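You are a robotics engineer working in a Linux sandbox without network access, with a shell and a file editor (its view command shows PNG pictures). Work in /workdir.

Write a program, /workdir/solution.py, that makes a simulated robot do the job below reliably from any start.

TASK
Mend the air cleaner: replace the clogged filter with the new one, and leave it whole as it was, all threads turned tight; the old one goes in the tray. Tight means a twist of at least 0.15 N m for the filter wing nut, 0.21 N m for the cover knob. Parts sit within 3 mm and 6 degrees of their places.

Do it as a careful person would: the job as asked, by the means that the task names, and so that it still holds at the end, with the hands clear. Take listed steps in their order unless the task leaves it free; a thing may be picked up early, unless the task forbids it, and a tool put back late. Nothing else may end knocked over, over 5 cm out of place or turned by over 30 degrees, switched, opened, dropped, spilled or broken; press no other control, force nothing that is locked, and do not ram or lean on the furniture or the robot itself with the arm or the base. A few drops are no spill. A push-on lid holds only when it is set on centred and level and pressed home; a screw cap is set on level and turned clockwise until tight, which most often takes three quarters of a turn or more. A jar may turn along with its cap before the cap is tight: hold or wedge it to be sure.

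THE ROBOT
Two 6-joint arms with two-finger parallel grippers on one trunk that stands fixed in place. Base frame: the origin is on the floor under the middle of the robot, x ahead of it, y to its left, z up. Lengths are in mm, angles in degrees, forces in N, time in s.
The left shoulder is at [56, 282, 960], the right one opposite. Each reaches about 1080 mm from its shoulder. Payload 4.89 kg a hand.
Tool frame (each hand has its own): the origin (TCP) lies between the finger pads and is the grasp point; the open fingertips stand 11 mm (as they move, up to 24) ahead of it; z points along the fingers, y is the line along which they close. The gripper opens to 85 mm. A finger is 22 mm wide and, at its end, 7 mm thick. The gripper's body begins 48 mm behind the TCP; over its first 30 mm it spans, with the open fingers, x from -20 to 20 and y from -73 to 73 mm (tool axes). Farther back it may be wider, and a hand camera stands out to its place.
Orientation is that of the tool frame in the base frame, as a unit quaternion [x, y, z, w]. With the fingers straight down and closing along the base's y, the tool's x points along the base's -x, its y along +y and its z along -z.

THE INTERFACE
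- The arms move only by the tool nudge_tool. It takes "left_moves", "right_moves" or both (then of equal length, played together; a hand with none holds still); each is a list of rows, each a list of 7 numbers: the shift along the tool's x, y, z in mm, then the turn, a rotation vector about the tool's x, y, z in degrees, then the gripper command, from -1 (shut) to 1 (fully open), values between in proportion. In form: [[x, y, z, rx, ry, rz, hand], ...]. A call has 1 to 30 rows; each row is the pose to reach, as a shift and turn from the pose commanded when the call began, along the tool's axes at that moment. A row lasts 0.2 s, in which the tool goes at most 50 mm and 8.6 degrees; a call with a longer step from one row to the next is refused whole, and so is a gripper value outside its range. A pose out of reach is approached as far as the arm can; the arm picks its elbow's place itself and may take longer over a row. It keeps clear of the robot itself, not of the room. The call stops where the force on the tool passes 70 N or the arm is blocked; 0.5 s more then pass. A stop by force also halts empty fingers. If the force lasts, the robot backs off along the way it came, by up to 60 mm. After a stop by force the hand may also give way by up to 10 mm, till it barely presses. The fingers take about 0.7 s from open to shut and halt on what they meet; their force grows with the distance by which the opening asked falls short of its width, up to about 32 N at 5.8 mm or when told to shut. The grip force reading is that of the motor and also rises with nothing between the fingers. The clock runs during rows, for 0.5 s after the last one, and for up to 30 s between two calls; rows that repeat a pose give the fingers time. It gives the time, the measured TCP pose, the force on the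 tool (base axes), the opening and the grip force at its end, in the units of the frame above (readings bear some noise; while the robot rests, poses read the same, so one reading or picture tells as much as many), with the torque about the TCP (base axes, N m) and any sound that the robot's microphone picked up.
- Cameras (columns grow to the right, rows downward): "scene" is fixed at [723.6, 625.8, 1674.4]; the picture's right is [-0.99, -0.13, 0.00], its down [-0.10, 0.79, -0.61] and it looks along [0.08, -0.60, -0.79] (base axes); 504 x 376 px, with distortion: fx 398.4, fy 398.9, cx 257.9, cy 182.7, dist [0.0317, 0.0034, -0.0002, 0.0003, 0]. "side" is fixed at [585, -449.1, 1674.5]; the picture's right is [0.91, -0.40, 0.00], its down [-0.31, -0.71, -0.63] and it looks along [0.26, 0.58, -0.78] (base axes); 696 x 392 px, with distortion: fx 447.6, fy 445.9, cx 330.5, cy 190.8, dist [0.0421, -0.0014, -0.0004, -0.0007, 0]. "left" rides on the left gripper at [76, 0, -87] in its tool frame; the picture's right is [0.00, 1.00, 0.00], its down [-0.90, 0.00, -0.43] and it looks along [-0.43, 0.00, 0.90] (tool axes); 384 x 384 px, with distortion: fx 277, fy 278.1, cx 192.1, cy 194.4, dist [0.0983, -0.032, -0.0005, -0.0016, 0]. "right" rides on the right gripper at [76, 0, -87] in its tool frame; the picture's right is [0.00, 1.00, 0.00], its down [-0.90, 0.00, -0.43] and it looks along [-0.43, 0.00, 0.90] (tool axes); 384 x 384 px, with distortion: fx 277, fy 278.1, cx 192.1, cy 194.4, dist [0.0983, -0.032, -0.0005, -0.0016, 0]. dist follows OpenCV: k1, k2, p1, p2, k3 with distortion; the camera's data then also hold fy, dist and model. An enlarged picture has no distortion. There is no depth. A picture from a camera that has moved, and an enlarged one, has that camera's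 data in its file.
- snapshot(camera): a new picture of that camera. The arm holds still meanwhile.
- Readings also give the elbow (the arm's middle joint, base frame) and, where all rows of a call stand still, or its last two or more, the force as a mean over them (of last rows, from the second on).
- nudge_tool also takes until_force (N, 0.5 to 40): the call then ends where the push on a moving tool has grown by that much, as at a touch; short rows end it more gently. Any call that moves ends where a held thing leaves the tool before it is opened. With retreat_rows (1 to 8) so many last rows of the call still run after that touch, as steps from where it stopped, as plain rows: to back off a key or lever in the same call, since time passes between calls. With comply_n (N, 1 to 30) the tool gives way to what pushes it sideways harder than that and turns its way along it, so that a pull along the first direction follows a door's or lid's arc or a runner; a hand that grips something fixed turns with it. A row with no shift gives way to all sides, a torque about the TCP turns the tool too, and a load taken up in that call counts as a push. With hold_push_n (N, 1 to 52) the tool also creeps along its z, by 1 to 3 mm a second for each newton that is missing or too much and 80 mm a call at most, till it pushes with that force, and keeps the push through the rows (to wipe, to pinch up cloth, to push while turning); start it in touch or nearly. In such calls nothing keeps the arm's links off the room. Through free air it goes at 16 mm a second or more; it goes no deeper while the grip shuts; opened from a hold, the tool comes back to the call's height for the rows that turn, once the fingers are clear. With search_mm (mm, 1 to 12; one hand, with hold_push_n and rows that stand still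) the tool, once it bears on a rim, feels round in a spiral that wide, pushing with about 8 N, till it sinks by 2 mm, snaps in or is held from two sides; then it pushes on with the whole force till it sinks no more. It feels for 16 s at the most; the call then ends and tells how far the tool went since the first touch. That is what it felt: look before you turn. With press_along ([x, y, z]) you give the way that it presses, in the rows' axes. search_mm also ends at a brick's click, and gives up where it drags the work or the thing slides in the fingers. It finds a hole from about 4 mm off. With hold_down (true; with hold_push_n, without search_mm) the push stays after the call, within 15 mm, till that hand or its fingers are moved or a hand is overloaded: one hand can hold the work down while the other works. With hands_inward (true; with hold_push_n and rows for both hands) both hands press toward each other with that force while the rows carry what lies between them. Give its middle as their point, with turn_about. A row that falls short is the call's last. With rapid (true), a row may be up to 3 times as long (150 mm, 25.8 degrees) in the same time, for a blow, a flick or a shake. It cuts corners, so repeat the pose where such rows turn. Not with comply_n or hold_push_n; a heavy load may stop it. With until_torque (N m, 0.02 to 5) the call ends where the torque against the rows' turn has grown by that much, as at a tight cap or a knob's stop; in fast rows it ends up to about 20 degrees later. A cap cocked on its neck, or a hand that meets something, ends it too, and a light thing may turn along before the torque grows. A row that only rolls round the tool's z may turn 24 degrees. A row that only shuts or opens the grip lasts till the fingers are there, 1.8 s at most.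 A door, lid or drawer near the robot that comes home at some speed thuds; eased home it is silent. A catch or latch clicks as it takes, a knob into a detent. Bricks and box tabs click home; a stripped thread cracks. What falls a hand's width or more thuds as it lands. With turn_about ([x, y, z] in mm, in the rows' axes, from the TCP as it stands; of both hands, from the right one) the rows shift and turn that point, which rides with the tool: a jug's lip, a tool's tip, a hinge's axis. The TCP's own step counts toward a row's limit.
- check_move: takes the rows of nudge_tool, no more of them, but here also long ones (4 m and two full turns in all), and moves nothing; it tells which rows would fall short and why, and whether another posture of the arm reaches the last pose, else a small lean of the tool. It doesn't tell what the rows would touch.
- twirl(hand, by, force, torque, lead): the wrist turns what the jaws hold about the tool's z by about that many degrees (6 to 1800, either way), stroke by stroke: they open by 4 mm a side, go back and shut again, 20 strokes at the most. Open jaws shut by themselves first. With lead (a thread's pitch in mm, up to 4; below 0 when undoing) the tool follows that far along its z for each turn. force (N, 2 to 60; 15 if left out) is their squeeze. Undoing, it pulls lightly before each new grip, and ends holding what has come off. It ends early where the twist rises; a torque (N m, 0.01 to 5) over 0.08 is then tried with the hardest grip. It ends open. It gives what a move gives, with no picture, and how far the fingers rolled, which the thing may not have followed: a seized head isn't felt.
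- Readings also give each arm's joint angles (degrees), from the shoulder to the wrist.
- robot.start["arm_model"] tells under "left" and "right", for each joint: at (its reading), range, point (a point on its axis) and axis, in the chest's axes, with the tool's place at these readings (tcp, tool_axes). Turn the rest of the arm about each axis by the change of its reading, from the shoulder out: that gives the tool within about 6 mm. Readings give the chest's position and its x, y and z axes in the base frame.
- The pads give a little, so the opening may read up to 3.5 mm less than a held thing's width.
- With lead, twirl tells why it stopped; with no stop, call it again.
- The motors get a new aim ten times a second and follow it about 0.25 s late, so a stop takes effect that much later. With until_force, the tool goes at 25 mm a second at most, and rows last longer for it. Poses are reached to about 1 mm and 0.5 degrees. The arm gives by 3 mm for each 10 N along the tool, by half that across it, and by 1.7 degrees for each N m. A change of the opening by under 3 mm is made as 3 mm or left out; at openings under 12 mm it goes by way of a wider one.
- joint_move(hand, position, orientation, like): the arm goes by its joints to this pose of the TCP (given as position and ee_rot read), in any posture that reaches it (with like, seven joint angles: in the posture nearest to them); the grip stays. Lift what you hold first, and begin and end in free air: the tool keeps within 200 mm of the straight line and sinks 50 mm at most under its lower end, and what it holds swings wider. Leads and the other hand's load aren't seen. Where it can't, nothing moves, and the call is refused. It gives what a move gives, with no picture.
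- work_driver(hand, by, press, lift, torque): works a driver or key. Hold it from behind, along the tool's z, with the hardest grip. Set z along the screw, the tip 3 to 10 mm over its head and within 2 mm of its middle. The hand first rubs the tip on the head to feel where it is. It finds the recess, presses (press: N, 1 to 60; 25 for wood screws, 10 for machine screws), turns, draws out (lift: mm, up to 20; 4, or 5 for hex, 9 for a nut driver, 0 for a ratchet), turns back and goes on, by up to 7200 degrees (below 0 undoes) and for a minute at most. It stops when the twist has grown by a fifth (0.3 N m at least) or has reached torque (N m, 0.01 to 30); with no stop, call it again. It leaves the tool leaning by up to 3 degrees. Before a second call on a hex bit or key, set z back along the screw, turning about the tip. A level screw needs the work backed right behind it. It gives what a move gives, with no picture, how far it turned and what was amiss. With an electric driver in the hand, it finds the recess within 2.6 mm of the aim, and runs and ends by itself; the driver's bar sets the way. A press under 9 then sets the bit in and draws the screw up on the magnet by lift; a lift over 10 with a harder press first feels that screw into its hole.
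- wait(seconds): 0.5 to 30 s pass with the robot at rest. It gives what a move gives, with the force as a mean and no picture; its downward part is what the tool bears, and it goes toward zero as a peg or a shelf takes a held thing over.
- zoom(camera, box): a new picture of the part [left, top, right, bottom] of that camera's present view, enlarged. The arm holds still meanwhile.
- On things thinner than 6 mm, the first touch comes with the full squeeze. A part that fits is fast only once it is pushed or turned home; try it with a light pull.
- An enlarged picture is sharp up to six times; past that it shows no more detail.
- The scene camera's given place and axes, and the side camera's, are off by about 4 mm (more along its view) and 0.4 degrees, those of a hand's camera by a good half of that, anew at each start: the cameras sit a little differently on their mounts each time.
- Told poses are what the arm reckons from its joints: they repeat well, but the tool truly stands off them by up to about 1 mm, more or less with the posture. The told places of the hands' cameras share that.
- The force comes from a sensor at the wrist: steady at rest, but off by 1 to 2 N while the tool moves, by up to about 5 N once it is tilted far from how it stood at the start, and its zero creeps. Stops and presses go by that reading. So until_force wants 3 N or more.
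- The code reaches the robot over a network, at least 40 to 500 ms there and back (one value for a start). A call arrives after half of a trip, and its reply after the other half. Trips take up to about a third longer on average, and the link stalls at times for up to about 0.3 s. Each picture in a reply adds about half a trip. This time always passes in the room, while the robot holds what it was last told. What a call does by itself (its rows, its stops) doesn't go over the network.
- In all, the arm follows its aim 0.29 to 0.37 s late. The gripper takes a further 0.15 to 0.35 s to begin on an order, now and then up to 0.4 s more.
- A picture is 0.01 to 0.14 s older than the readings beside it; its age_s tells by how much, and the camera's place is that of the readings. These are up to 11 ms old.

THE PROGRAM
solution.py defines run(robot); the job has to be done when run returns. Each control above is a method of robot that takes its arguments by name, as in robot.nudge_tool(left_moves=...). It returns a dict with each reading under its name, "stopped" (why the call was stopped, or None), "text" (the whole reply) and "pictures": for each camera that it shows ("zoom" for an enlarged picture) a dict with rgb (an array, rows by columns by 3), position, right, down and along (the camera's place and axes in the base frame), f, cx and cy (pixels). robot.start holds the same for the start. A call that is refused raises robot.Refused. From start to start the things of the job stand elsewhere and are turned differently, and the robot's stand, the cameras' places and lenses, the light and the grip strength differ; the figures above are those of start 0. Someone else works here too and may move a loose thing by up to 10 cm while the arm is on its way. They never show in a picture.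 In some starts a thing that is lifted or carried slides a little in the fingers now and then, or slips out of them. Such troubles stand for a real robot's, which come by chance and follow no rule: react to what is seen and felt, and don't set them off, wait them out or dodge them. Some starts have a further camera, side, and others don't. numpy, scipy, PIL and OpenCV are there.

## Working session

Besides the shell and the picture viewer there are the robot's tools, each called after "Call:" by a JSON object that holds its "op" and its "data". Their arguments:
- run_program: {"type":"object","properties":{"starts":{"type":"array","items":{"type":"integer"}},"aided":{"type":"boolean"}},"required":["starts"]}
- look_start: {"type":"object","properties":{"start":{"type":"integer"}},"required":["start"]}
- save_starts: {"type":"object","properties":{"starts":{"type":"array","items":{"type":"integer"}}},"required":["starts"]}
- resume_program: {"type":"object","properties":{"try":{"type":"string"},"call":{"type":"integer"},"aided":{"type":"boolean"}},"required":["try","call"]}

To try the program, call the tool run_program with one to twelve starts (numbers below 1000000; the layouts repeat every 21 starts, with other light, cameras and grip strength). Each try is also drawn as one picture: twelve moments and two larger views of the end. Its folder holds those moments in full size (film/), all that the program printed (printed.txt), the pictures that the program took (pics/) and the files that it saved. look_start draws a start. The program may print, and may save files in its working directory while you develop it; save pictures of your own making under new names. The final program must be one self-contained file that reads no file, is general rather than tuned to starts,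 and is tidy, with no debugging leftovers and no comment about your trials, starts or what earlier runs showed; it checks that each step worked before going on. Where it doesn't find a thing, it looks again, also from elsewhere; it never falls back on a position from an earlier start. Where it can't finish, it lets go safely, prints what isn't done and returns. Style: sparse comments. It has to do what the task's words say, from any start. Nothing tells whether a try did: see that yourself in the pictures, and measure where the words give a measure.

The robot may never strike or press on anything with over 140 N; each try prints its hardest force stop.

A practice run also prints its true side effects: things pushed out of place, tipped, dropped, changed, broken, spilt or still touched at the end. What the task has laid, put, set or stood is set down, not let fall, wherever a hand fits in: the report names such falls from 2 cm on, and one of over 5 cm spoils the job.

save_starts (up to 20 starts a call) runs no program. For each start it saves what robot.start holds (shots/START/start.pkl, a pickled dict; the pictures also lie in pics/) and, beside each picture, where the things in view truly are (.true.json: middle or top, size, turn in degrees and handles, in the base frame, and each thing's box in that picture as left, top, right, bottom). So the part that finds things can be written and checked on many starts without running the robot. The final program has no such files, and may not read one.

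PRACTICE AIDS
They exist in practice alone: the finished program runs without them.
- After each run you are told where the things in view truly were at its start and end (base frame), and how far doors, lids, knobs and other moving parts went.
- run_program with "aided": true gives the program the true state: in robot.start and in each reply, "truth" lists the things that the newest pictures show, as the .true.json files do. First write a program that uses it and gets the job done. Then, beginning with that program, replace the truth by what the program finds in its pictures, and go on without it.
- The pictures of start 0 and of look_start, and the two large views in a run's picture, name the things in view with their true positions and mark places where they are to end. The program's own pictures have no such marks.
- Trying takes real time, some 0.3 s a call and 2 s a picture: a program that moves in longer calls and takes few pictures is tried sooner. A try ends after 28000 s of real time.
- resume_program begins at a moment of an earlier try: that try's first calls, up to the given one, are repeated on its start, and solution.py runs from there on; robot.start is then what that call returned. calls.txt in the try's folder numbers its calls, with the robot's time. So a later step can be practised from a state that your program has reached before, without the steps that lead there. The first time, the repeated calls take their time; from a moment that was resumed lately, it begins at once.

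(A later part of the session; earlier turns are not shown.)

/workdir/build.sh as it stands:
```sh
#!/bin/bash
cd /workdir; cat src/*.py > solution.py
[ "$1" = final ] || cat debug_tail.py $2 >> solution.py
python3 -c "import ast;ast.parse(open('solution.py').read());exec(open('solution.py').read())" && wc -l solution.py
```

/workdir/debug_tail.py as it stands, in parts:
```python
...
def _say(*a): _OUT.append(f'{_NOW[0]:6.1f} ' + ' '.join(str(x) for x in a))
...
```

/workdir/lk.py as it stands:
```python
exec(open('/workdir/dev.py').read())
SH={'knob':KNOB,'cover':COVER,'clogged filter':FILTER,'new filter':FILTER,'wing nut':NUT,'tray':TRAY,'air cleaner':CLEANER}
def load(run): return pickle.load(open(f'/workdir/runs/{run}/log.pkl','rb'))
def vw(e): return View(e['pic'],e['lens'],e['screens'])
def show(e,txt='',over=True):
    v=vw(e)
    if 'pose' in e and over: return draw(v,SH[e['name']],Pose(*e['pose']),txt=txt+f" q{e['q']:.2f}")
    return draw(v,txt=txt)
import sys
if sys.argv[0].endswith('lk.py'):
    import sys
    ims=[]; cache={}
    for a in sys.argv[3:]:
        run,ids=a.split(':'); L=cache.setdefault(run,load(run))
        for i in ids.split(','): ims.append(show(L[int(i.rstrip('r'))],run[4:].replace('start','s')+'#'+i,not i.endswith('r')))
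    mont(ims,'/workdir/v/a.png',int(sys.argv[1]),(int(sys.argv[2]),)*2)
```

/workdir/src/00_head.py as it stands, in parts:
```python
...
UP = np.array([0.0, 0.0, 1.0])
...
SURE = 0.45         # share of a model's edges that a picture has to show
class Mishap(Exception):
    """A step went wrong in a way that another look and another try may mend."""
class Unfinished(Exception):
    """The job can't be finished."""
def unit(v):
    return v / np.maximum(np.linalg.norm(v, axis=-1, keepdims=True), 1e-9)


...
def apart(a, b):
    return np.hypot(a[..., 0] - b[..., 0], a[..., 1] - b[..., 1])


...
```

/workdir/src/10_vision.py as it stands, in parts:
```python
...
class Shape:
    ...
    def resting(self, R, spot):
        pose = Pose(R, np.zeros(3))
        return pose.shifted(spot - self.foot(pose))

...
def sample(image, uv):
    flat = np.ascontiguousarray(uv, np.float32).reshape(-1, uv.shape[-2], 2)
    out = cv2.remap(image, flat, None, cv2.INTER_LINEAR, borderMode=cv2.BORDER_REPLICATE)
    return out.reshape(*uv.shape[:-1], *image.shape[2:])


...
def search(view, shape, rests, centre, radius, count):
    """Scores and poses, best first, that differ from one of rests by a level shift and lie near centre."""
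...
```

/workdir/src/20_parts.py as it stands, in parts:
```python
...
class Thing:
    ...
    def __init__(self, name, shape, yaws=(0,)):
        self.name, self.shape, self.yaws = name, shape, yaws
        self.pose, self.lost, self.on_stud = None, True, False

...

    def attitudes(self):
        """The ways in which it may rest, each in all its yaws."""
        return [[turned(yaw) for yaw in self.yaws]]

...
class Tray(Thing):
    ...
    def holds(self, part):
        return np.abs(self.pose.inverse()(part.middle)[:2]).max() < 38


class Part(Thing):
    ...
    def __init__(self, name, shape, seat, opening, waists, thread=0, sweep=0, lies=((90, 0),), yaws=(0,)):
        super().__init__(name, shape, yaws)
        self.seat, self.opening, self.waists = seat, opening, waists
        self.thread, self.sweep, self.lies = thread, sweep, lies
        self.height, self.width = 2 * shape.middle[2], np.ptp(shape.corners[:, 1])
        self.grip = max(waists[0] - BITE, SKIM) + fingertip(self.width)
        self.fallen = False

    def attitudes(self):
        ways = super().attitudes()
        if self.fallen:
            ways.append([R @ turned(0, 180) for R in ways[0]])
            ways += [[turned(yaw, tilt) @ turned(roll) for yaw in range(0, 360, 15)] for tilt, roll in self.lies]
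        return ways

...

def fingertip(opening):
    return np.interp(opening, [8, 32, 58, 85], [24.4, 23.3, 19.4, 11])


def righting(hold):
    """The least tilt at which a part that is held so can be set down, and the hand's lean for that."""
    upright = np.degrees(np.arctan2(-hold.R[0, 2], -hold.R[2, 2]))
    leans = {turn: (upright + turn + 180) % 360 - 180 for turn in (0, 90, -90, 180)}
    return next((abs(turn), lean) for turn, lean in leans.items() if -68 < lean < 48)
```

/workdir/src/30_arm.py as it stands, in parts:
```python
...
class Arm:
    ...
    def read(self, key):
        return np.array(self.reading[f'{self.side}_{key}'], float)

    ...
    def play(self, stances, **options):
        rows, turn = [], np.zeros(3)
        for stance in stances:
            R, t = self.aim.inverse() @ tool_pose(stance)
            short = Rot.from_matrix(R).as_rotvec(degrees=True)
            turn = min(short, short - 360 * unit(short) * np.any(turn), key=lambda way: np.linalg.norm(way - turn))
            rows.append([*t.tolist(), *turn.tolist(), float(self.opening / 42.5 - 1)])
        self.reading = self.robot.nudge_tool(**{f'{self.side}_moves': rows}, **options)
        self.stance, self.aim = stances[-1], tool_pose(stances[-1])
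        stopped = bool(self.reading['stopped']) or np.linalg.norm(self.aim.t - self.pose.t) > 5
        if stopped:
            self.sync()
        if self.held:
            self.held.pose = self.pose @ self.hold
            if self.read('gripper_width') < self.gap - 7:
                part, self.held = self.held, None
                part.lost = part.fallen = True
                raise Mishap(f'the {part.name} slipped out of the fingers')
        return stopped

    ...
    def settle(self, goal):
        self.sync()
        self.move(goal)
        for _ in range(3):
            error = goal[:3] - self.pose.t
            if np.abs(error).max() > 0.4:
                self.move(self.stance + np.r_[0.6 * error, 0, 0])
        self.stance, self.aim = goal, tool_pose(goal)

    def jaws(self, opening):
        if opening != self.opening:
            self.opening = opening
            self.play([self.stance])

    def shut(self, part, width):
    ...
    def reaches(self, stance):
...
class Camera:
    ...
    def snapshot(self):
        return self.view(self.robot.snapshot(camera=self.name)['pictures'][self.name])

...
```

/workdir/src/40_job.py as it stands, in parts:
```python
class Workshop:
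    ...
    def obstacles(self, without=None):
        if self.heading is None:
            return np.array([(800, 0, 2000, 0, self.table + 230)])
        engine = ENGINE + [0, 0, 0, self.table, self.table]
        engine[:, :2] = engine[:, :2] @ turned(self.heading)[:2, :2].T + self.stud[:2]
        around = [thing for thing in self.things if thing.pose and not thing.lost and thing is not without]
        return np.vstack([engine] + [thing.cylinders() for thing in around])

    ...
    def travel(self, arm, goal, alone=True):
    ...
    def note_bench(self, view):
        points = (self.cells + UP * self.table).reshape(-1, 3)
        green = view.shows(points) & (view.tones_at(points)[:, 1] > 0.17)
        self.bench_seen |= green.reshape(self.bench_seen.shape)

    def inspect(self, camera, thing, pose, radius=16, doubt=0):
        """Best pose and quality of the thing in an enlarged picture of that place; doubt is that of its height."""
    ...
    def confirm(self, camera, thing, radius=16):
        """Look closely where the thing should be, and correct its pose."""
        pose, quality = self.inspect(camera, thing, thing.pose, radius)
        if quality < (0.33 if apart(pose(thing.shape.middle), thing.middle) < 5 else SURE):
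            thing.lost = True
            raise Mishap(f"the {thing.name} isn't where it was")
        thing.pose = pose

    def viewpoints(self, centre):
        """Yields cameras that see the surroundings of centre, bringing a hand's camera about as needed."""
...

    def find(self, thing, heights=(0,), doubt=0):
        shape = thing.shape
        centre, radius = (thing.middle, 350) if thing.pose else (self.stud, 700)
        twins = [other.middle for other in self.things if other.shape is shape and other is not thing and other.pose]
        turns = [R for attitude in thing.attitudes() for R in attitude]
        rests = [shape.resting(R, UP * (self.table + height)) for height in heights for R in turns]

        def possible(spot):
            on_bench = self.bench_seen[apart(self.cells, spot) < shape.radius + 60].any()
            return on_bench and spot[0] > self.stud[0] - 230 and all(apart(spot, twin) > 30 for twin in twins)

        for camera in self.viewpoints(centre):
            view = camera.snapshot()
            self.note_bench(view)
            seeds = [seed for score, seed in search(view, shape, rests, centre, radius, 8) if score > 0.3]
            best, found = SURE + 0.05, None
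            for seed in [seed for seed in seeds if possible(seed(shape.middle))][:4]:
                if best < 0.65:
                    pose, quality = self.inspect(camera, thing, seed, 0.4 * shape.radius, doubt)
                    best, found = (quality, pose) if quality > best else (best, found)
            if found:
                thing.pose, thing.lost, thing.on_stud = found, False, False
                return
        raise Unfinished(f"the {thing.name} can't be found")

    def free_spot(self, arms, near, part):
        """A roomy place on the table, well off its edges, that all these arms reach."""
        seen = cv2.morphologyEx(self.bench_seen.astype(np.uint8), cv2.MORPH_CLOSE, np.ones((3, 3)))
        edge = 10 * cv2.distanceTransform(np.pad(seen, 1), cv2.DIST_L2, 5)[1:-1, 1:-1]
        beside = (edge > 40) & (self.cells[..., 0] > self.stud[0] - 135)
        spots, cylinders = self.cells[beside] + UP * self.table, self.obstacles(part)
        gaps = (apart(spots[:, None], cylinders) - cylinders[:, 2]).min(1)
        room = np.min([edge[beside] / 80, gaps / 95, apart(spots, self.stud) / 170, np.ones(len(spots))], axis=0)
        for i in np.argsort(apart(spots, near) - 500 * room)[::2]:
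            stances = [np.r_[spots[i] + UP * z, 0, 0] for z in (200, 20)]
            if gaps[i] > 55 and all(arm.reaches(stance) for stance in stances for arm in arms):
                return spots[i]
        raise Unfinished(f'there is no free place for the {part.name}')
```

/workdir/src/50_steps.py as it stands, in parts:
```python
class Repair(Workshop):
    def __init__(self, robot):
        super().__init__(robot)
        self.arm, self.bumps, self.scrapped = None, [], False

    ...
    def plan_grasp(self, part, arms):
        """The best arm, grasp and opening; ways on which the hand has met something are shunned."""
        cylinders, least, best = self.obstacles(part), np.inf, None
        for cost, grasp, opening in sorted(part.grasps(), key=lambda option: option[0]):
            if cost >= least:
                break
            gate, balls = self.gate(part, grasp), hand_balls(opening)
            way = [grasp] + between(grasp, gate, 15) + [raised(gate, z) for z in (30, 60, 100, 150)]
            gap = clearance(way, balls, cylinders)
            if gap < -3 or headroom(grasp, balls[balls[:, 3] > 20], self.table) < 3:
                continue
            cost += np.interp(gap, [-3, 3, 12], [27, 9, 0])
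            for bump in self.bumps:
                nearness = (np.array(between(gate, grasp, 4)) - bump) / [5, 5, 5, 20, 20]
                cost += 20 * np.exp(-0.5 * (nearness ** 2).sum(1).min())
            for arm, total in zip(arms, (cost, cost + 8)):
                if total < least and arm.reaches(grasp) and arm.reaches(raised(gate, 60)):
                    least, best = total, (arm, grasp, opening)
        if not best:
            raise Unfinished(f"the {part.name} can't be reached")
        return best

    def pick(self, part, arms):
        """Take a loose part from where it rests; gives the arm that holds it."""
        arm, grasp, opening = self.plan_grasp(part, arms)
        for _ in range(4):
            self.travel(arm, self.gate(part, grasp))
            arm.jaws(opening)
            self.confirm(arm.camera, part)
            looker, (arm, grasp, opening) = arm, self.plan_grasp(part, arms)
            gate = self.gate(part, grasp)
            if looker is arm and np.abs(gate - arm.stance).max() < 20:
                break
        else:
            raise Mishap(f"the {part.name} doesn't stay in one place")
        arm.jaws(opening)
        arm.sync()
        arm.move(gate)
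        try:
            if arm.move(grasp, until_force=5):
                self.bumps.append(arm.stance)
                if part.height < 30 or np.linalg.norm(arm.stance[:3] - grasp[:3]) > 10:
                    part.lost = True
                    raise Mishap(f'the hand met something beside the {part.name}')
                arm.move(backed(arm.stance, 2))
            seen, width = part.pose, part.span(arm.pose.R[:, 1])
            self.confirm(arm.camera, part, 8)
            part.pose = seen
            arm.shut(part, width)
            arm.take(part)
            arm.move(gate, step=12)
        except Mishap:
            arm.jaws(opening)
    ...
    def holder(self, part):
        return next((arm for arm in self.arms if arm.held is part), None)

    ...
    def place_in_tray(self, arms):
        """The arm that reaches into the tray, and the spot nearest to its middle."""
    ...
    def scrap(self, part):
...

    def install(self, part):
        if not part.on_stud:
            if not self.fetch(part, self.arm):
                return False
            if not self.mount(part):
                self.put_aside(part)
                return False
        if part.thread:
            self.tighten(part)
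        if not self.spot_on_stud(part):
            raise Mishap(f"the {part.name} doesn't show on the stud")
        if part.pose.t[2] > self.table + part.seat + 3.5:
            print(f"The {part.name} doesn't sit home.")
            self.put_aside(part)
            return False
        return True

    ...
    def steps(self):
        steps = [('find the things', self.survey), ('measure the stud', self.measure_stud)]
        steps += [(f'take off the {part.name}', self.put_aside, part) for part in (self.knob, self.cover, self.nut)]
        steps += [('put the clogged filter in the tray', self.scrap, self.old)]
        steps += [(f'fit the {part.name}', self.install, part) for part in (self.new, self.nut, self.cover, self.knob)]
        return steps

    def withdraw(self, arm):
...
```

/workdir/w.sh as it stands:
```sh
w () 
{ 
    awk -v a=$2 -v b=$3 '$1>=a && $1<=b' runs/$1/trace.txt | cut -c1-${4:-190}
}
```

```bash
cd /workdir; python3 - <<'EOF'
import re
def sub(f,a,b):
    s=open(f).read(); assert s.count(a)==1,(f,a,s.count(a)); open(f,'w').write(s.replace(a,b))
J='src/40_job.py'; S='src/50_steps.py'; A='src/30_arm.py'
s=open(J).read()
i=s.index('    def find(self'); j=s.index('    def free_spot')
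s=s[:i]+'''    def plausible(self, thing, spot, eye):
        """Whether the thing could be seen at that spot: on the bench, in reach, and not in or behind another."""
        cylinders = self.obstacles(thing) if self.heading is not None else np.zeros((0, 5))
        ray = spot + np.arange(0, 250, 6)[:, None, None] * unit(eye - spot)
        within = (apart(ray, cylinders) < 0.8 * cylinders[:, 2]) & (cylinders[:, 3] < ray[..., 2])
        return (spot[0] > self.stud[0] - 215 and not (within & (ray[..., 2] < cylinders[:, 4])).any()
                and self.bench_seen[apart(self.cells, spot) < thing.shape.radius + 60].any()
                and any(arm.reaches(np.r_[spot, 0, 45]) for arm in self.arms))

    def find(self, thing, heights=(0,), doubt=0):
        """Look for the thing from place after place; one that has fallen has to show more clearly."""
        shape, best, found = thing.shape, SURE + 0.05, None
        centre, radius = (thing.middle, 400) if thing.pose else (self.stud, 700)
        turns = [R for attitude in thing.attitudes() for R in attitude]
        rests = [shape.resting(R, UP * (self.table + height)) for height in heights for R in turns]
        for camera in self.viewpoints(centre):
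            view = camera.snapshot()
            self.note_bench(view)
            seeds = [seed for score, seed in search(view, shape, rests, centre, radius, 16) if score > 0.3]
            for seed in [seed for seed in seeds if self.plausible(thing, seed(shape.middle), view.position)][:4]:
                if best < 0.68:
                    pose, quality = self.inspect(camera, thing, seed, 0.4 * shape.radius, doubt)
                    if quality > best and self.plausible(thing, pose(shape.middle), view.position):
                        best, found = quality, pose
            if found and (best > 0.65 or not thing.fallen):
                break
        if not found:
            raise Unfinished(f"the {thing.name} can't be found")
        thing.pose, thing.lost, thing.on_stud = found, False, False

'''+s[j:]
open(J,'w').write(s)
P='src/20_parts.py'
sub(P,"self.pose, self.lost, self.on_stud = None, True, False","self.pose, self.lost, self.on_stud, self.fallen = None, True, False, False")
sub(P,"        self.fallen = False\n\n    def attitudes","\n    def attitudes")
s=open(P).read(); s=s.replace('''def fingertip(opening):
    return np.interp(opening, [8, 32, 58, 85], [24.4, 23.3, 19.4, 11])


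def righting''','def righting'); open(P,'w').write(s)
sub(A,"np.linalg.norm(self.aim.t - self.pose.t) > 5","np.linalg.norm(self.aim.t - self.pose.t) > 8")
sub(S,"self.arm, self.bumps, self.scrapped = None, [], False","self.arm, self.bumps = None, []")
sub(S,'''        for _ in range(4):
            self.travel(arm, self.gate(part, grasp))
            arm.jaws(opening)
            self.confirm(arm.camera, part)
            looker, (arm, grasp, opening) = arm, self.plan_grasp(part, arms)
            gate = self.gate(part, grasp)
            if looker is arm and np.abs(gate - arm.stance).max() < 20:
                break
        else:
            raise Mishap(f"the {part.name} doesn't stay in one place")
''','''        for _ in range(3):
            self.travel(arm, self.gate(part, grasp))
            arm.jaws(opening)
            self.confirm(arm.camera, part)
            arm, grasp, opening = self.plan_grasp(part, arms)
            gate = self.gate(part, grasp)
            if np.abs(gate - arm.stance).max() < 20:
                break
        else:
            self.travel(arm, gate)
''')
sub(S,'''            raise Unfinished(f"the {part.name} can't be reached")
        return best''','''            part.lost = True
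            raise Mishap(f"the {part.name} can't be reached")
        return best''')
sub(S,'''    def install(self, part):''','''    def check_tray(self, part):
        if self.tray.lost:
            self.find(self.tray)
        arm, spot = self.place_in_tray(sorted(self.arms, key=lambda arm: arm is not self.arm))
        if not self.holder(part):
            self.travel(arm, np.r_[spot + [0, 0, part.grip + 110], 0, 0])
            arm.jaws(85)
            self.confirm(arm.camera, self.tray, 30)
            self.confirm(arm.camera, part)
        return not self.holder(part) and self.tray.holds(part) or self.scrap(part)

    def install(self, part):''')
sub(S,"        return steps\n","        return steps + [('see that the clogged filter is still in the tray', self.check_tray, self.old)]\n")
EOF
grep -n "def fingertip" src/*.py; ./build.sh dev; cat dev.py | head -40
```

```text
src/30_arm.py:3:def fingertip(opening):
1258 solution.py
import glob
for f in sorted(glob.glob('/workdir/src/[0-3]*.py')): exec(open(f).read())
from lg import *
np.set_printoptions(suppress=True, precision=2, linewidth=170)
Z7=np.zeros(7)
CAL=pickle.load(open('/workdir/cal.pkl','rb'))
SHAPES={'cover knob':KNOB,'air cleaner cover':COVER,'clogged filter':FILTER,'new filter':FILTER,'filter wing nut':NUT}
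NAME=dict(knob='cover knob',cover='air cleaner cover',nut='filter wing nut',old='clogged filter',filter='new filter')
def tpose(e,n):
    T=tr(e,n); return None if T is None else Pose(turned(T['yaw']),np.array([*T['centre'][:2],T['centre'][2]-SHAPES[n].middle[2]]))
def draw(v, shape=None, pose=None, k=2, gain=True, txt='', im=None):
    if im is None:
        im=np.ascontiguousarray(v.rgb[...,::-1])
        if gain:
            g=np.log(im.astype(np.float32)+6); lo,hi=np.percentile(g,[0.5,99.5]); im=np.clip((g-lo)/(hi-lo)*255,0,255).astype(np.uint8)
        im=cv2.resize(im,None,fx=k,fy=k,interpolation=cv2.INTER_CUBIC)
    if pose is not None:
        W=pose(shape.points[shape.edges(v,pose)]); sh=v.shows(W)
        for p,s in zip(v.project(W),sh): cv2.circle(im,(int(((p[0]+.5)*k-.5)*16),int(((p[1]+.5)*k-.5)*16)),int(9*k),(0,0,255) if s else (255,128,0),-1,cv2.LINE_AA,4)
    cv2.putText(im,txt,(4,14*k),0,0.5*k,(0,255,255),k)
    return im
```

```bash
cd /workdir; grep "#3[0-4] " runs/020_start38/trace.txt | cut -c1-200; grep -h "inspect.*new filter" runs/020_start38/trace.txt | head -3 | cut -c1-200;  grep -h "inspect.* filter" runs/021_start[34]/trace.txt | cut -c1-100; python3 lk.py 4 250 020_start38:31r,32r,33r 020_start21:20r,24r,28r,29r 020_start28:53r
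```

```text
 544.8   inspect#30 right clogged filter [685.1  59.1 764.3] yaw 91 tilt 89 moved [  1.  -49.1  -0.9] q 0.65 true [685.0, 61.0, 764.0] yaw 2.0 tilt 90
 556.6   inspect#31 left clogged filter [685.7  61.  764.2] yaw 90 tilt 89 moved [ 0.4  1.8 -0. ] q 0.79 true [685.0, 61.0, 764.0] yaw 2.0 tilt 90
 564.9   inspect#32 left clogged filter [685.9  94.7 766.1] yaw 90 tilt 84 moved [-0.2 33.8 -0.2] q 0.84 true [685.0, 61.0, 764.0] yaw 2.0 tilt 90
 584.4   inspect#33 left clogged filter [691.5  57.3 765. ] yaw 0 tilt 0 moved [ 0.9 -2.8  0.1] q 0.79 true [691.0, 58.0, 765.0] yaw -105.0 tilt 0
 595.1   inspect#34 right clogged filter [690.8  58.4 765. ] yaw 2 tilt 0 moved [-0.7  1.1  0.1] q 0.77 true [691.0, 58.0, 765.0] yaw -105.0 tilt 0
   4.1   inspect#6 left new filter [784.9 -10.2 762.7] yaw 4 tilt 0 moved [0.8 1.6 0.1] q 0.74 true [784.0, -10.0, 765.0] yaw -85.0 tilt 0
 633.4   inspect#39 left new filter [783.9 -10.4 764.9] yaw -1 tilt 0 moved [-1.  -0.1 -0. ] q 0.78 true [784.0, -10.0, 765.0] yaw -85.0 tilt 0
 638.2   inspect#40 left new filter [783.9 -10.4 765. ] yaw 1 tilt 0 moved [0.1 0.  0.1] q 0.78 true [784.0, -10.0, 765.0] yaw -85.0 tilt 0
   5.2   inspect#7 left new filter [765.4  86.4 765.2] yaw 0 tilt 0 moved [0.8 2.3 0.1] q 0.7 true [
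 405.2   inspect#18 left clogged filter [691.1 171.2 764.8] yaw 1 tilt 0 moved [-0.6  0.9  0.1] q 0.
 415.6   inspect#19 right clogged filter [690.9 166.6 764.9] yaw 1 tilt 0 moved [-0.1 -4.7  0.1] q 0
 419.3   inspect#20 right clogged filter [689.3 166.2 765. ] yaw 1 tilt 1 moved [-1.5 -0.4  0.1] q 0
 435.9   inspect#22 right clogged filter [860.  -66.5 768.8] yaw 2 tilt 0 moved [ 0.2 -3.8  0.1] q 0
 444.9   inspect#24 left new filter [764.6  86.1 764.8] yaw 1 tilt 0 moved [-0.9 -0.4  0.1] q 0.71 t
 448.6   inspect#25 left new filter [763.6  86.2 764.8] yaw 1 tilt 0 moved [-0.7  0.2 -0. ] q 0.73 t
 472.0   inspect#27 left new filter [820.1 250.6 883.2] yaw 0 tilt 1 moved [ 0.7 -0.2  0.5] q 0.72 t
   4.8   inspect#6 left new filter [758.6 116.4 769.3] yaw -2 tilt 0 moved [ 0.8 -0.5  0.1] q 0.69 t
 485.7   inspect#18 left clogged filter [820.5 -25.5 768.7] yaw -1 tilt 0 moved [-0.2  0.5  0.1] q 0
 489.1   inspect#20 left new filter [758.5 115.2 764.6] yaw 0 tilt 0 moved [-0.2 -1.1 -0. ] q 0.7 tr
 493.8   inspect#21 left new filter [758.7 115.2 764.6] yaw 2 tilt 0 moved [ 0.2 -0.   0.1] q 0.71 t
 521.5   inspect#23 left new filter [820.3 250.6 881.8] yaw 4 tilt 2 moved [ 1.6 -0.1 -0.8] q 0.65 t
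```

View /workdir/v/a.png

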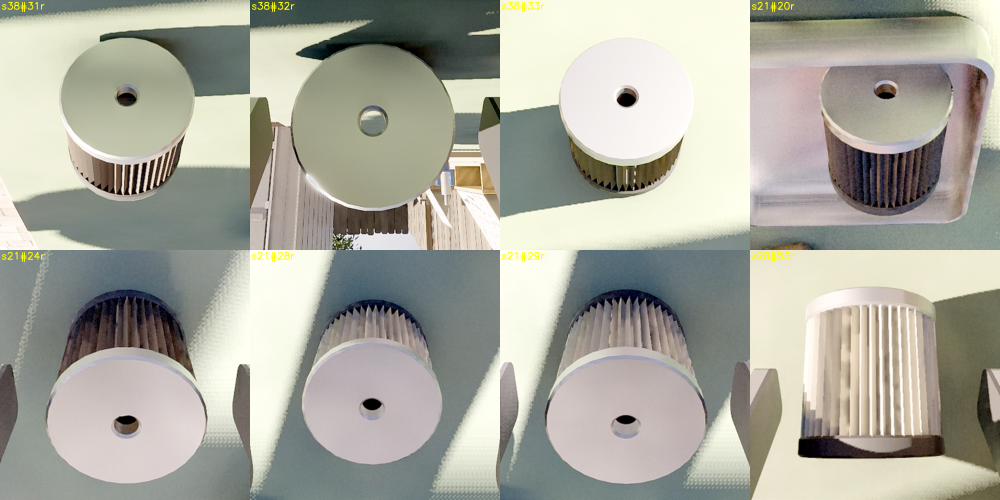

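```bash
cd /workdir; cat > x_drop.py <<'EOF'

import random
_play0 = Arm.play
_DROP = dict(rng=None, left=None)
def _dropping(self, stances, **k):
    import inspect as _i
    D = _DROP
    if D['rng'] is None:
        D['rng'] = random.Random(int(abs(self.robot.start['right_position'][1]) * 1000) + 1)
        D['left'] = D['rng'].sample(['knob', 'cover', 'wing nut', 'clogged filter', 'new filter'], 2)
    rng = D['rng']
    names = [f.function for f in _i.stack()[:12]]
    if self.held and 'travel' in names and len(stances) >= 3 and self.held.name in D['left'] and rng.random() < 0.5:
        n = rng.randrange(1, len(stances))
        D['left'].remove(self.held.name)
        part = self.held; self.held = None
        _play0(self, stances[:max(1, n - 1)])
        self.opening = min(85, self.gap + 8)
        _play0(self, stances[max(1, n - 1):n + 1])
        part.pose = self.pose @ self.hold
        _say('DROP', part.name, part.middle)
        self.robot.wait(seconds=1.0)
        self.held = part; self.opening = 0
        return _play0(self, [self.stance])
    return _play0(self, stances, **k)
Arm.play = _dropping
EOF
./build.sh dev x_drop.py
```

```text
1284 solution.py
```

Call:
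{"op": "run_program", "data": {"starts": [2,19,25,27,28,34,35,38,23,30,32,33], "aided": true}}

```text
start 2: the program ran to its end; ended at 526 s after 315 calls; force stops 0; side effects: none; picture: runs/022_start2/film.png
truly, at the start (base frame, mm): new filter middle [847.0, -95.0, 765.0], turned 7.0 degrees; air cleaner cover middle [820.0, -150.0, 893.0], turned -90.0 degrees; cover knob middle [820.0, -150.0, 943.0], turned -90.0 degrees; scrap pan top [802.0, -274.0, 744.0], turned 116.0 degrees
truly, at the end (base frame, mm): new filter middle [847.0, -95.0, 765.0], turned 7.0 degrees; air cleaner cover middle [768.0, -451.0, 781.0], turned -91.0 degrees; filter wing nut middle [691.0, -371.0, 749.0], turned -15.0 degrees; cover knob middle [782.0, -296.0, 753.0], turned -40.0 degrees; clogged filter middle [870.0, -401.0, 765.0], turned -90.0 degrees; scrap pan top [802.0, -273.0, 744.0], turned 116.0 degrees
174 Trying again: the knob slipped out of the fingers.
424 Trying again: the clogged filter can't be stood there.
431 Trying again: the clogged filter can't be stood there.
437 Trying again: the clogged filter can't be stood there.
444 Trying again: the clogged filter can't be stood there.
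450 Trying again: the clogged filter can't be stood there.
457 Trying again: the clogged filter can't be stood there.
464 Trying again: the clogged filter can't be stood there.
470 Trying again: the clogged filter can't be stood there.
477 Trying again: the clogged filter can't be stood there.
484 Trying again: the clogged filter can't be stood there.
490 Trying again: the clogged filter can't be stood there.
497 Trying again: the clogged filter can't be stood there.
503 Trying again: the clogged filter can't be stood there.
510 Trying again: the clogged filter can't be stood there.
510 Stopped: it went wrong too often. Not done: put the clogged filter in the tray, fit the new filter, fit the wing nut, fit the cover, fit the knob, see that the clogged filter is still in the tray.
cpu 19

start 19: the program ran to its end; ended at 864 s after 476 calls; force stops 0; side effects: air cover on the floor; picture: runs/022_start19/film.png
truly, at the start (base frame, mm): new filter middle [783.0, 154.0, 765.0], turned -103.0 degrees; air cleaner cover middle [820.0, 200.0, 893.0], turned -90.0 degrees; cover knob middle [820.0, 200.0, 943.0], turned -90.0 degrees; scrap pan top [865.0, 3.0, 744.0], turned -4.0 degrees
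truly, at the end (base frame, mm): new filter middle [820.0, 200.0, 883.0], turned -118.0 degrees; filter wing nut middle [820.0, 200.0, 917.0], turned -37.0 degrees; cover knob middle [769.0, 421.0, 749.0], turned 48.0 degrees; clogged filter middle [846.0, 3.0, 769.0], turned -90.0 degrees; scrap pan top [865.0, 3.0, 744.0], turned -4.0 degrees
208 Trying again: the cover slipped out of the fingers.
474 Trying again: the wing nut slipped out of the fingers.
785 Trying again: the cover isn't where it was.
855 Stopped: the cover can't be found. Not done: fit the cover, fit the knob, see that the clogged filter is still in the tray.
cpu 110

start 25: the program ran to its end; ended at 869 s after 478 calls; force stops 0; side effects: air knob on the floor; picture: runs/022_start25/film.png
truly, at the start (base frame, mm): new filter middle [759.0, 115.0, 765.0], turned 168.0 degrees; air cleaner cover middle [820.0, 250.0, 893.0], turned -90.0 degrees; cover knob middle [820.0, 250.0, 943.0], turned -90.0 degrees; scrap pan top [822.0, -27.0, 744.0], turned 41.0 degrees
truly, at the end (base frame, mm): new filter middle [820.0, 250.0, 883.0], turned 157.0 degrees; air cleaner cover middle [821.0, 251.0, 893.0], turned -90.0 degrees; clogged filter middle [823.0, -26.0, 769.0], turned -90.0 degrees; scrap pan top [822.0, -27.0, 744.0], turned 41.0 degrees
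161 Trying again: the knob slipped out of the fingers.
489 Trying again: the new filter slipped out of the fingers.
736 Trying again: the knob isn't where it was.
739 Trying again: the knob can't be reached.
749 Trying again: the knob can't be reached.
758 Trying again: the knob can't be reached.
767 Trying again: the knob can't be reached.
776 Trying again: the knob can't be reached.
786 Trying again: the knob can't be reached.
794 Trying again: the knob can't be reached.
804 Trying again: the knob can't be reached.
814 Trying again: the knob can't be reached.
824 Trying again: the knob can't be reached.
833 Trying again: the knob can't be reached.
844 Trying again: the knob can't be reached.
853 Trying again: the knob can't be reached.
853 Stopped: it went wrong too often. Not done: fit the knob, see that the clogged filter is still in the tray.
cpu 161

start 27: the program ran to its end; ended at 1059 s after 514 calls; force stops 0; side effects: none; picture: runs/022_start27/film.png
truly, at the start (base frame, mm): new filter middle [753.0, -22.0, 765.0], turned -36.0 degrees; air cleaner cover middle [820.0, 100.0, 893.0], turned -90.0 degrees; cover knob middle [820.0, 100.0, 943.0], turned -90.0 degrees; scrap pan top [860.0, -210.0, 744.0], turned -90.0 degrees
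truly, at the end (base frame, mm): new filter middle [820.0, 100.0, 883.0], turned -36.0 degrees; air cleaner cover middle [820.0, 99.0, 893.0], turned -90.0 degrees; cover knob middle [820.0, 100.0, 943.0], turned 162.0 degrees; clogged filter middle [859.0, -213.0, 769.0], turned -89.0 degrees; scrap pan top [860.0, -210.0, 744.0], turned -90.0 degrees
195 Trying again: the knob slipped out of the fingers.
1050 The air cleaner is whole again, with the new filter; the clogged one is in the tray.
cpu 28

start 28: the program ran to its end; ended at 1032 s after 565 calls; force stops 0; side effects: none; picture: runs/022_start28/film.png
truly, at the start (base frame, mm): new filter middle [838.0, -19.0, 765.0], turned 30.0 degrees; air cleaner cover middle [820.0, 150.0, 893.0], turned -90.0 degrees; cover knob middle [820.0, 150.0, 943.0], turned -90.0 degrees; scrap pan top [860.0, -160.0, 744.0], turned -90.0 degrees
truly, at the end (base frame, mm): new filter middle [820.0, 149.0, 883.0], turned 29.0 degrees; air cleaner cover middle [820.0, 150.0, 893.0], turned -86.0 degrees; cover knob middle [820.0, 150.0, 943.0], turned -45.0 degrees; clogged filter middle [861.0, -159.0, 769.0], turned -88.0 degrees; scrap pan top [860.0, -160.0, 744.0], turned -90.0 degrees
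168 Trying again: the knob slipped out of the fingers.
412 Trying again: the clogged filter slipped out of the fingers.
693 Trying again: the cover slipped out of the fingers.
772 Trying again: the knob slipped out of the fingers.
1024 The air cleaner is whole again, with the new filter; the clogged one is in the tray.
cpu 47

start 34: the program ran to its end; ended at 995 s after 506 calls; force stops 0; side effects: none; picture: runs/022_start34/film.png
truly, at the start (base frame, mm): new filter middle [743.0, 33.0, 765.0], turned 56.0 degrees; air cleaner cover middle [820.0, 150.0, 893.0], turned -90.0 degrees; cover knob middle [820.0, 150.0, 943.0], turned -90.0 degrees; scrap pan top [766.0, -136.0, 744.0], turned -110.0 degrees
truly, at the end (base frame, mm): new filter middle [820.0, 150.0, 883.0], turned 75.0 degrees; air cleaner cover middle [820.0, 150.0, 893.0], turned -80.0 degrees; cover knob middle [820.0, 150.0, 943.0], turned -76.0 degrees; clogged filter middle [757.0, -134.0, 769.0], turned -90.0 degrees; scrap pan top [766.0, -136.0, 744.0], turned -110.0 degrees
223 Trying again: the cover slipped out of the fingers.
492 Trying again: the new filter slipped out of the fingers.
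987 The air cleaner is whole again, with the new filter; the clogged one is in the tray.
cpu 29

start 35: the program ran to its end; ended at 958 s after 486 calls; force stops 0; side effects: none; picture: runs/022_start35/film.png
truly, at the start (base frame, mm): new filter middle [751.0, 36.0, 765.0], turned -178.0 degrees; air cleaner cover middle [820.0, 150.0, 893.0], turned -90.0 degrees; cover knob middle [820.0, 150.0, 943.0], turned -90.0 degrees; scrap pan top [825.0, -94.0, 744.0], turned -13.0 degrees
truly, at the end (base frame, mm): new filter middle [820.0, 150.0, 883.0], turned -178.0 degrees; air cleaner cover middle [820.0, 150.0, 893.0], turned -174.0 degrees; cover knob middle [820.0, 150.0, 943.0], turned 69.0 degrees; clogged filter middle [826.0, -95.0, 769.0], turned -90.0 degrees; scrap pan top [825.0, -94.0, 744.0], turned -13.0 degrees
173 Trying again: the knob slipped out of the fingers.
206 Trying again: the cover slipped out of the fingers.
792 Trying again: the knob isn't where it was.
950 The air cleaner is whole again, with the new filter; the clogged one is in the tray.
cpu 37

start 38: the program ran to its end; ended at 864 s after 373 calls; force stops 1, the hardest at 70 N; side effects: none; picture: runs/022_start38/film.png
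truly, at the start (base frame, mm): new filter middle [784.0, -10.0, 765.0], turned -85.0 degrees; air cleaner cover middle [820.0, 150.0, 893.0], turned -90.0 degrees; cover knob middle [820.0, 150.0, 943.0], turned -90.0 degrees; scrap pan top [860.0, -160.0, 744.0], turned -90.0 degrees
truly, at the end (base frame, mm): new filter middle [784.0, -10.0, 765.0], turned -85.0 degrees; air cleaner cover middle [848.0, 450.0, 781.0], turned -90.0 degrees; filter wing nut middle [820.0, 150.0, 923.0], turned 75.0 degrees; cover knob middle [771.0, 371.0, 749.0], turned 45.0 degrees; clogged filter middle [820.0, 149.0, 883.0], turned -87.0 degrees; scrap pan top [860.0, -160.0, 744.0], turned -90.0 degrees
429 Trying again: the wing nut slipped out of the fingers.
632 Trying again: the clogged filter sticks on the stud.
649 Trying again: the clogged filter sticks on the stud.
666 Trying again: the clogged filter sticks on the stud.
684 Trying again: the clogged filter sticks on the stud.
701 Trying again: the clogged filter sticks on the stud.
718 Trying again: the clogged filter sticks on the stud.
735 Trying again: the clogged filter sticks on the stud.
752 Trying again: the clogged filter sticks on the stud.
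770 Trying again: the clogged filter sticks on the stud.
787 Trying again: the clogged filter sticks on the stud.
804 Trying again: the clogged filter sticks on the stud.
822 Trying again: the clogged filter sticks on the stud.
840 Trying again: the clogged filter sticks on the stud.
857 Trying again: the clogged filter sticks on the stud.
857 Stopped: it went wrong too often. Not done: put the clogged filter in the tray, fit the new filter, fit the wing nut, fit the cover, fit the knob, see that the clogged filter is still in the tray.
cpu 133

start 23: the program ran to its end; ended at 869 s after 504 calls; force stops 0; side effects: none; picture: runs/022_start23/film.png
truly, at the start (base frame, mm): new filter middle [847.0, -96.0, 765.0], turned 7.0 degrees; air cleaner cover middle [820.0, -150.0, 893.0], turned -90.0 degrees; cover knob middle [820.0, -150.0, 943.0], turned -90.0 degrees; scrap pan top [802.0, -274.0, 744.0], turned 116.0 degrees
truly, at the end (base frame, mm): new filter middle [820.0, -150.0, 883.0], turned 1.0 degrees; air cleaner cover middle [820.0, -150.0, 893.0], turned -89.0 degrees; cover knob middle [820.0, -150.0, 943.0], turned 23.0 degrees; clogged filter middle [804.0, -274.0, 769.0], turned -90.0 degrees; scrap pan top [802.0, -274.0, 744.0], turned 116.0 degrees
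166 Trying again: the knob slipped out of the fingers.
447 Trying again: the new filter slipped out of the fingers.
864 The air cleaner is whole again, with the new filter; the clogged one is in the tray.
cpu 35

start 30: the program ran to its end; ended at 839 s after 360 calls; force stops 0; side effects: air knob on the floor; picture: runs/022_start30/film.png
truly, at the start (base frame, mm): new filter middle [790.0, 21.0, 765.0], turned 167.0 degrees; air cleaner cover middle [820.0, 100.0, 893.0], turned -90.0 degrees; cover knob middle [820.0, 100.0, 943.0], turned -90.0 degrees; scrap pan top [860.0, -210.0, 744.0], turned -90.0 degrees
truly, at the end (base frame, mm): new filter middle [820.0, 100.0, 883.0], turned 135.0 degrees; air cleaner cover middle [793.0, 214.0, 781.0], turned -97.0 degrees; filter wing nut middle [850.0, 194.0, 749.0], turned -106.0 degrees; clogged filter middle [861.0, -209.0, 769.0], turned -90.0 degrees; scrap pan top [860.0, -210.0, 744.0], turned -90.0 degrees
168 Trying again: the knob slipped out of the fingers.
278 Trying again: the cover slipped out of the fingers.
466 Trying again: the wing nut slipped out of the fingers.
587 Trying again: the wing nut can't be reached.
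590 Trying again: the wing nut can't be reached.
610 Trying again: the wing nut can't be reached.
628 Trying again: the wing nut can't be reached.
648 Trying again: the wing nut can't be reached.
666 Trying again: the wing nut can't be reached.
685 Trying again: the wing nut can't be reached.
703 Trying again: the wing nut can't be reached.
723 Trying again: the wing nut can't be reached.
739 Trying again: the wing nut can't be reached.
760 Trying again: the wing nut can't be reached.
777 Trying again: the wing nut can't be reached.
798 Trying again: the wing nut can't be reached.
816 Trying again: the wing nut can't be reached.
816 Stopped: it went wrong too often. Not done: fit the wing nut, fit the cover, fit the knob, see that the clogged filter is still in the tray.
cpu 286

start 32: the program ran to its end; ended at 957 s after 493 calls; force stops 0; side effects: none; picture: runs/022_start32/film.png
truly, at the start (base frame, mm): new filter middle [802.0, 2.0, 765.0], turned 4.0 degrees; air cleaner cover middle [820.0, 50.0, 893.0], turned -90.0 degrees; cover knob middle [820.0, 50.0, 943.0], turned -90.0 degrees; scrap pan top [676.0, -172.0, 744.0], turned -176.0 degrees; tray middle [676.0, -172.0, 752.0], turned -176.0 degrees
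truly, at the end (base frame, mm): new filter middle [820.0, 49.0, 883.0], turned -134.0 degrees; air cleaner cover middle [820.0, 50.0, 893.0], turned -90.0 degrees; cover knob middle [820.0, 50.0, 943.0], turned 17.0 degrees; clogged filter middle [673.0, -174.0, 769.0], turned -98.0 degrees; scrap pan top [676.0, -172.0, 744.0], turned -176.0 degrees
444 Trying again: the new filter isn't where it was.
949 The air cleaner is whole again, with the new filter; the clogged one is in the tray.
cpu 21

start 33: the program ran to its end; ended at 1147 s after 635 calls; force stops 0; side effects: none; picture: runs/022_start33/film.png
truly, at the start (base frame, mm): new filter middle [750.0, 206.0, 765.0], turned 71.0 degrees; air cleaner cover middle [820.0, 200.0, 893.0], turned -90.0 degrees; cover knob middle [820.0, 200.0, 943.0], turned -90.0 degrees; scrap pan top [744.0, -37.0, 744.0], turned -112.0 degrees
truly, at the end (base frame, mm): new filter middle [820.0, 200.0, 883.0], turned 80.0 degrees; air cleaner cover middle [820.0, 200.0, 893.0], turned -90.0 degrees; filter wing nut middle [820.0, 200.0, 917.0], turned -39.0 degrees; cover knob middle [820.0, 200.0, 943.0], turned 8.0 degrees; clogged filter middle [745.0, -35.0, 769.0], turned -91.0 degrees; scrap pan top [744.0, -37.0, 744.0], turned -112.0 degrees
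360 Trying again: the wing nut slipped out of the fingers.
422 Trying again: the new filter slipped out of the fingers.
498 Trying again: the wing nut isn't where it was.
635 Trying again: the wing nut isn't where it was.
637 Trying again: the wing nut can't be reached.
1141 The air cleaner is whole again, with the new filter; the clogged one is in the tray.
cpu 254
```

```bash
cd /workdir; f(){ grep "PRINT\|DROP\|inspect\|PLAN\|> find\|spot_on" runs/022_start$1/trace.txt | awk -v a=$2 -v b=$3 '$1>=a&&$1<=b' | head -${4:-14} | cut -c1-175; echo; }; . w.sh; w 022_start38 418 440 150; f 38 440 640 12; f 19 200 230 8; f 25 155 260 8
```

```text
 419.5     play l 9 [820.9 149.5 939.3 -90.    0. ] at [822.1 149.2 941.3] -90 w 50.4 Fz 0.3 Mz -0.01 [ 0.3 -0.5]  
 420.7     play l 1 [820.9 149.5 939.3 -90.    0. ] at [821.  149.2 939.7] -90 w 50.4 Fz 0.4 Mz -0.02 [ 0.3 -0.6]  
 422.6     play l 1 [820.9 149.5 939.3 -90.    0. ] at [819.8 149.2 939.9] -90 w 16.5 Fz 1.1 Mz -0.02 [-3.2 -0.4]  
 425.7     play l 9 [820.9 149.5 939.8  90.    0. ] at [820.2 150.  940.6] 90 w 16.5 Fz 0.8 Mz 0.0 [-2.9  2.7]  
 427.2     play l 2 [820.9 149.5 942.8  90.    0. ] at [820.3 149.8 943. ] 90 w 16.5 Fz -1.0 Mz -0.03 [-2.3  2.4]  
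 429.4 PRINT Trying again: the wing nut slipped out of the fingers.
 429.4 > relocate wing nut
 431.4     play l 3 [ 819.8  150.  1003.9   90.    -0.3] at [820.  149.8 964.8] 90 w 5.6 Fz -5.7 Mz -0.01 [ 2.5 -1. ]  stopped in row 3 (left hand): t
 433.2     play l 1 [820.  149.8 964.8  90.   -0.3] at [820.4 149.1 963.1] 90 w 70.0 Fz 0.5 Mz 0.01 [ 0.3 -0.4]  
 435.7 > spot_on_stud wing nut
 439.2     play l 12 [820.9 149.5 996.    0.    0. ] at [820.3 149.5 996.2] 0 w 70.0 Fz -0.3 Mz -0.02 [ 0.3 -0.3]  
 439.2   inspect#16 left wing nut [825.  144.7 921.7] yaw 77 tilt 119 moved [12.  -7.2 18.2] q 0.57 true [820.0, 150.0, 923.0] yaw 75.0 tilt 0
 439.2 > find wing nut
 439.2   snap#17 left
 439.2   inspect#18 left wing nut [843.8  15.8 750.3] yaw 37 tilt 76 moved [-0.2  0.2 -0.4] q 0.53 true [820.0, 150.0, 923.0] yaw 75.0 tilt 0
 439.2   inspect#19 left wing nut [852.4  -1.6 748. ] yaw 49 tilt 118 moved [-0.9 -2.9  0.7] q 0.54 true [820.0, 150.0, 923.0] yaw 75.0 tilt 0
 439.2   inspect#20 left wing nut [867.6  80.  749.8] yaw 118 tilt 80 moved [ 0.2  2.4 -0.3] q 0.55 true [820.0, 150.0, 923.0] yaw 75.0 tilt 0
 439.2   snap#21 scene
 439.2   inspect#22 scene wing nut [849.3   1.6 749.3] yaw 143 tilt 111 moved [ 2.6 -9.2  1. ] q 0.55 true [820.0, 150.0, 923.0] yaw 75.0 tilt 0
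 439.2   inspect#23 scene wing nut [879.4 103.9 748.5] yaw -20 tilt 91 moved [2.9 1.9 0.1] q 0.55 true [820.0, 150.0, 923.0] yaw 75.0 tilt 0
 439.2   inspect#24 scene wing nut [850.3  -1.2 748. ] yaw 128 tilt 104 moved [-2.6  6.5  1.8] q 0.55 true [820.0, 150.0, 923.0] yaw 75.0 tilt 0
 439.2   inspect#25 scene wing nut [ 929.2 -105.9  750.6] yaw 95 tilt 74 moved [-22.6  -2.7  -3.7] q 0.55 true [820.0, 150.0, 923.0] yaw 75.0 tilt 0
 439.2   snap#26 side
 439.2   inspect#27 side wing nut [ 999.2 -203.1  747.6] yaw 96 tilt 111 moved [ 9.6  0.8 -8. ] q 0.59 true [820.0, 150.0, 923.0] yaw 75.0 tilt 0
 439.2   inspect#28 side wing nut [807.4  82.2 748.9] yaw 12 tilt 91 moved [ 1.1 -1.1  0.5] q 0.56 true [820.0, 150.0, 923.0] yaw 75.0 tilt 0
 439.2   inspect#29 side wing nut [ 931.3 -165.6  748.6] yaw -169 tilt 88 moved [ -5.5  -7.1 -10.6] q 0.39 true [820.0, 150.0, 923.0] yaw 75.0 tilt 0
 439.2   inspect#30 side wing nut [ 949.3 -108.4  750.6] yaw 142 tilt 74 moved [-1.  11.6 -3.7] q 0.54 true [820.0, 150.0, 923.0] yaw 75.0 tilt 0
 489.9   inspect#32 left wing nut [851.2  -2.2 747.3] yaw 56 tilt 122 moved [-0.1  3.   0.7] q 0.22 true [820.0, 150.0, 923.0] yaw 75.0 tilt 0
 510.0   inspect#34 left wing nut [846.7  10.7 747.7] yaw 107 tilt 110 moved [ 9.8 -6.9  2.4] q 0.51 true [820.0, 150.0, 923.0] yaw 75.0 tilt 0
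 528.5   inspect#36 left wing nut [844.4  61.6 749.8] yaw 44 tilt 80 moved [ 0.8  6.4 -0.3] q 0.5 true [820.0, 150.0, 923.0] yaw 75.0 tilt 0
 528.5   inspect#37 left wing nut [932.2 -99.5 750.2] yaw 27 tilt 78 moved [ 5.  12.7  8.5] q 0.19 true [820.0, 150.0, 923.0] yaw 75.0 tilt 0
 554.9   inspect#39 right wing nut [974.  464.6 749.5] yaw 162 tilt 82 moved [-10.3  -4.8  -0.2] q 0.23 true [820.0, 150.0, 923.0] yaw 75.0 tilt 0
 554.9   inspect#40 right wing nut [849.3   7.7 747.1] yaw 114 tilt 117 moved [-2.6  3.4 -0.2] q 0.53 true [820.0, 150.0, 923.0] yaw 75.0 tilt 0
 580.2   inspect#42 left wing nut [927.1 370.4 749.9] yaw 69 tilt 98 moved [-7.1 -6.5 -0.6] q 0.27 true [820.0, 150.0, 923.0] yaw 75.0 tilt 0
 598.2   inspect#44 right wing nut [1054.2 -157.   748.5] yaw -83 tilt 90 moved [  0.3 -11.4   0. ] q 0.52 true [820.0, 150.0, 923.0] yaw 75.0 tilt 0
 598.2   inspect#45 right wing nut [848.4  -8.1 749.6] yaw 111 tilt 122 moved [ 2.3 -2.1  2.9] q 0.54 true [820.0, 150.0, 923.0] yaw 75.0 tilt 0
 598.2   inspect#46 right wing nut [ 929.3 -104.3  748.3] yaw 107 tilt 129 moved [ 3.4 -2.7  2.6] q 0.39 true [820.0, 150.0, 923.0] yaw 75.0 tilt 0
 598.2   inspect#47 right wing nut [863.3 -89.9 748.8] yaw 107 tilt 87 moved [  7.1 -25.1  -0.1] q 0.31 true [820.0, 150.0, 923.0] yaw 75.0 tilt 0
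 631.8 PRINT Trying again: the clogged filter sticks on the stud.

 204.8 DROP cover [ 797.8  222.4 1005. ]
 208.2 PRINT Trying again: the cover slipped out of the fingers.
 213.8 > spot_on_stud cover
 216.8   inspect#16 left cover [811.8 197.7 907.3] yaw -4 tilt 0 moved [-7.9 -1.  14.1] q 0.29 true [165.0, 259.0, 41.0] yaw 137.0 tilt 180
 216.8 > find cover
 216.8   inspect#18 left cover [967.9 -12.4 769.3] yaw 60 tilt 90 moved [0. 0. 0.] q 0.0 true [165.0, 259.0, 41.0] yaw 137.0 tilt 180
 216.8   inspect#20 scene cover [638.6 324.7 771.8] yaw -1 tilt 86 moved [-79.2   1.3  -0.1] q 0.44 true [165.0, 259.0, 41.0] yaw 137.0 tilt 180
 216.8   inspect#21 scene cover [793.7 319.9 771.7] yaw -23 tilt 94 moved [ 0.2 -6.8  5.4] q 0.31 true [165.0, 259.0, 41.0] yaw 137.0 tilt 180

 158.0 DROP knob [805.5 351.5 974.2]
 161.1 PRINT Trying again: the knob slipped out of the fingers.
 166.3 > find knob
 166.3   inspect#16 left knob [786.5 687.5 757. ] yaw 180 tilt 90 moved [21.1 -0.8 -0. ] q 0.01 true [-29.0, 298.0, 9.0] yaw 111.0 tilt 180
 166.3   inspect#17 left knob [1014.   537.5  757. ] yaw -45 tilt 90 moved [-17.1  13.5  -0. ] q 0.01 true [-29.0, 298.0, 9.0] yaw 111.0 tilt 180
 166.3   inspect#18 left knob [780.7 673.4 757. ] yaw 0 tilt 90 moved [-2.8 -2.6  0.1] q 0.01 true [-29.0, 298.0, 9.0] yaw 111.0 tilt 180
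 166.3   inspect#19 left knob [781.6 661.3 757.1] yaw -1 tilt 91 moved [-1.7  4.5  0.3] q 0.01 true [-29.0, 298.0, 9.0] yaw 111.0 tilt 180
 166.3   inspect#21 scene knob [798.7 135.3 757.1] yaw 91 tilt 91 moved [ 0.1 -3.5 12. ] q 0.26 true [-29.0, 298.0, 9.0] yaw 111.0 tilt 180
```

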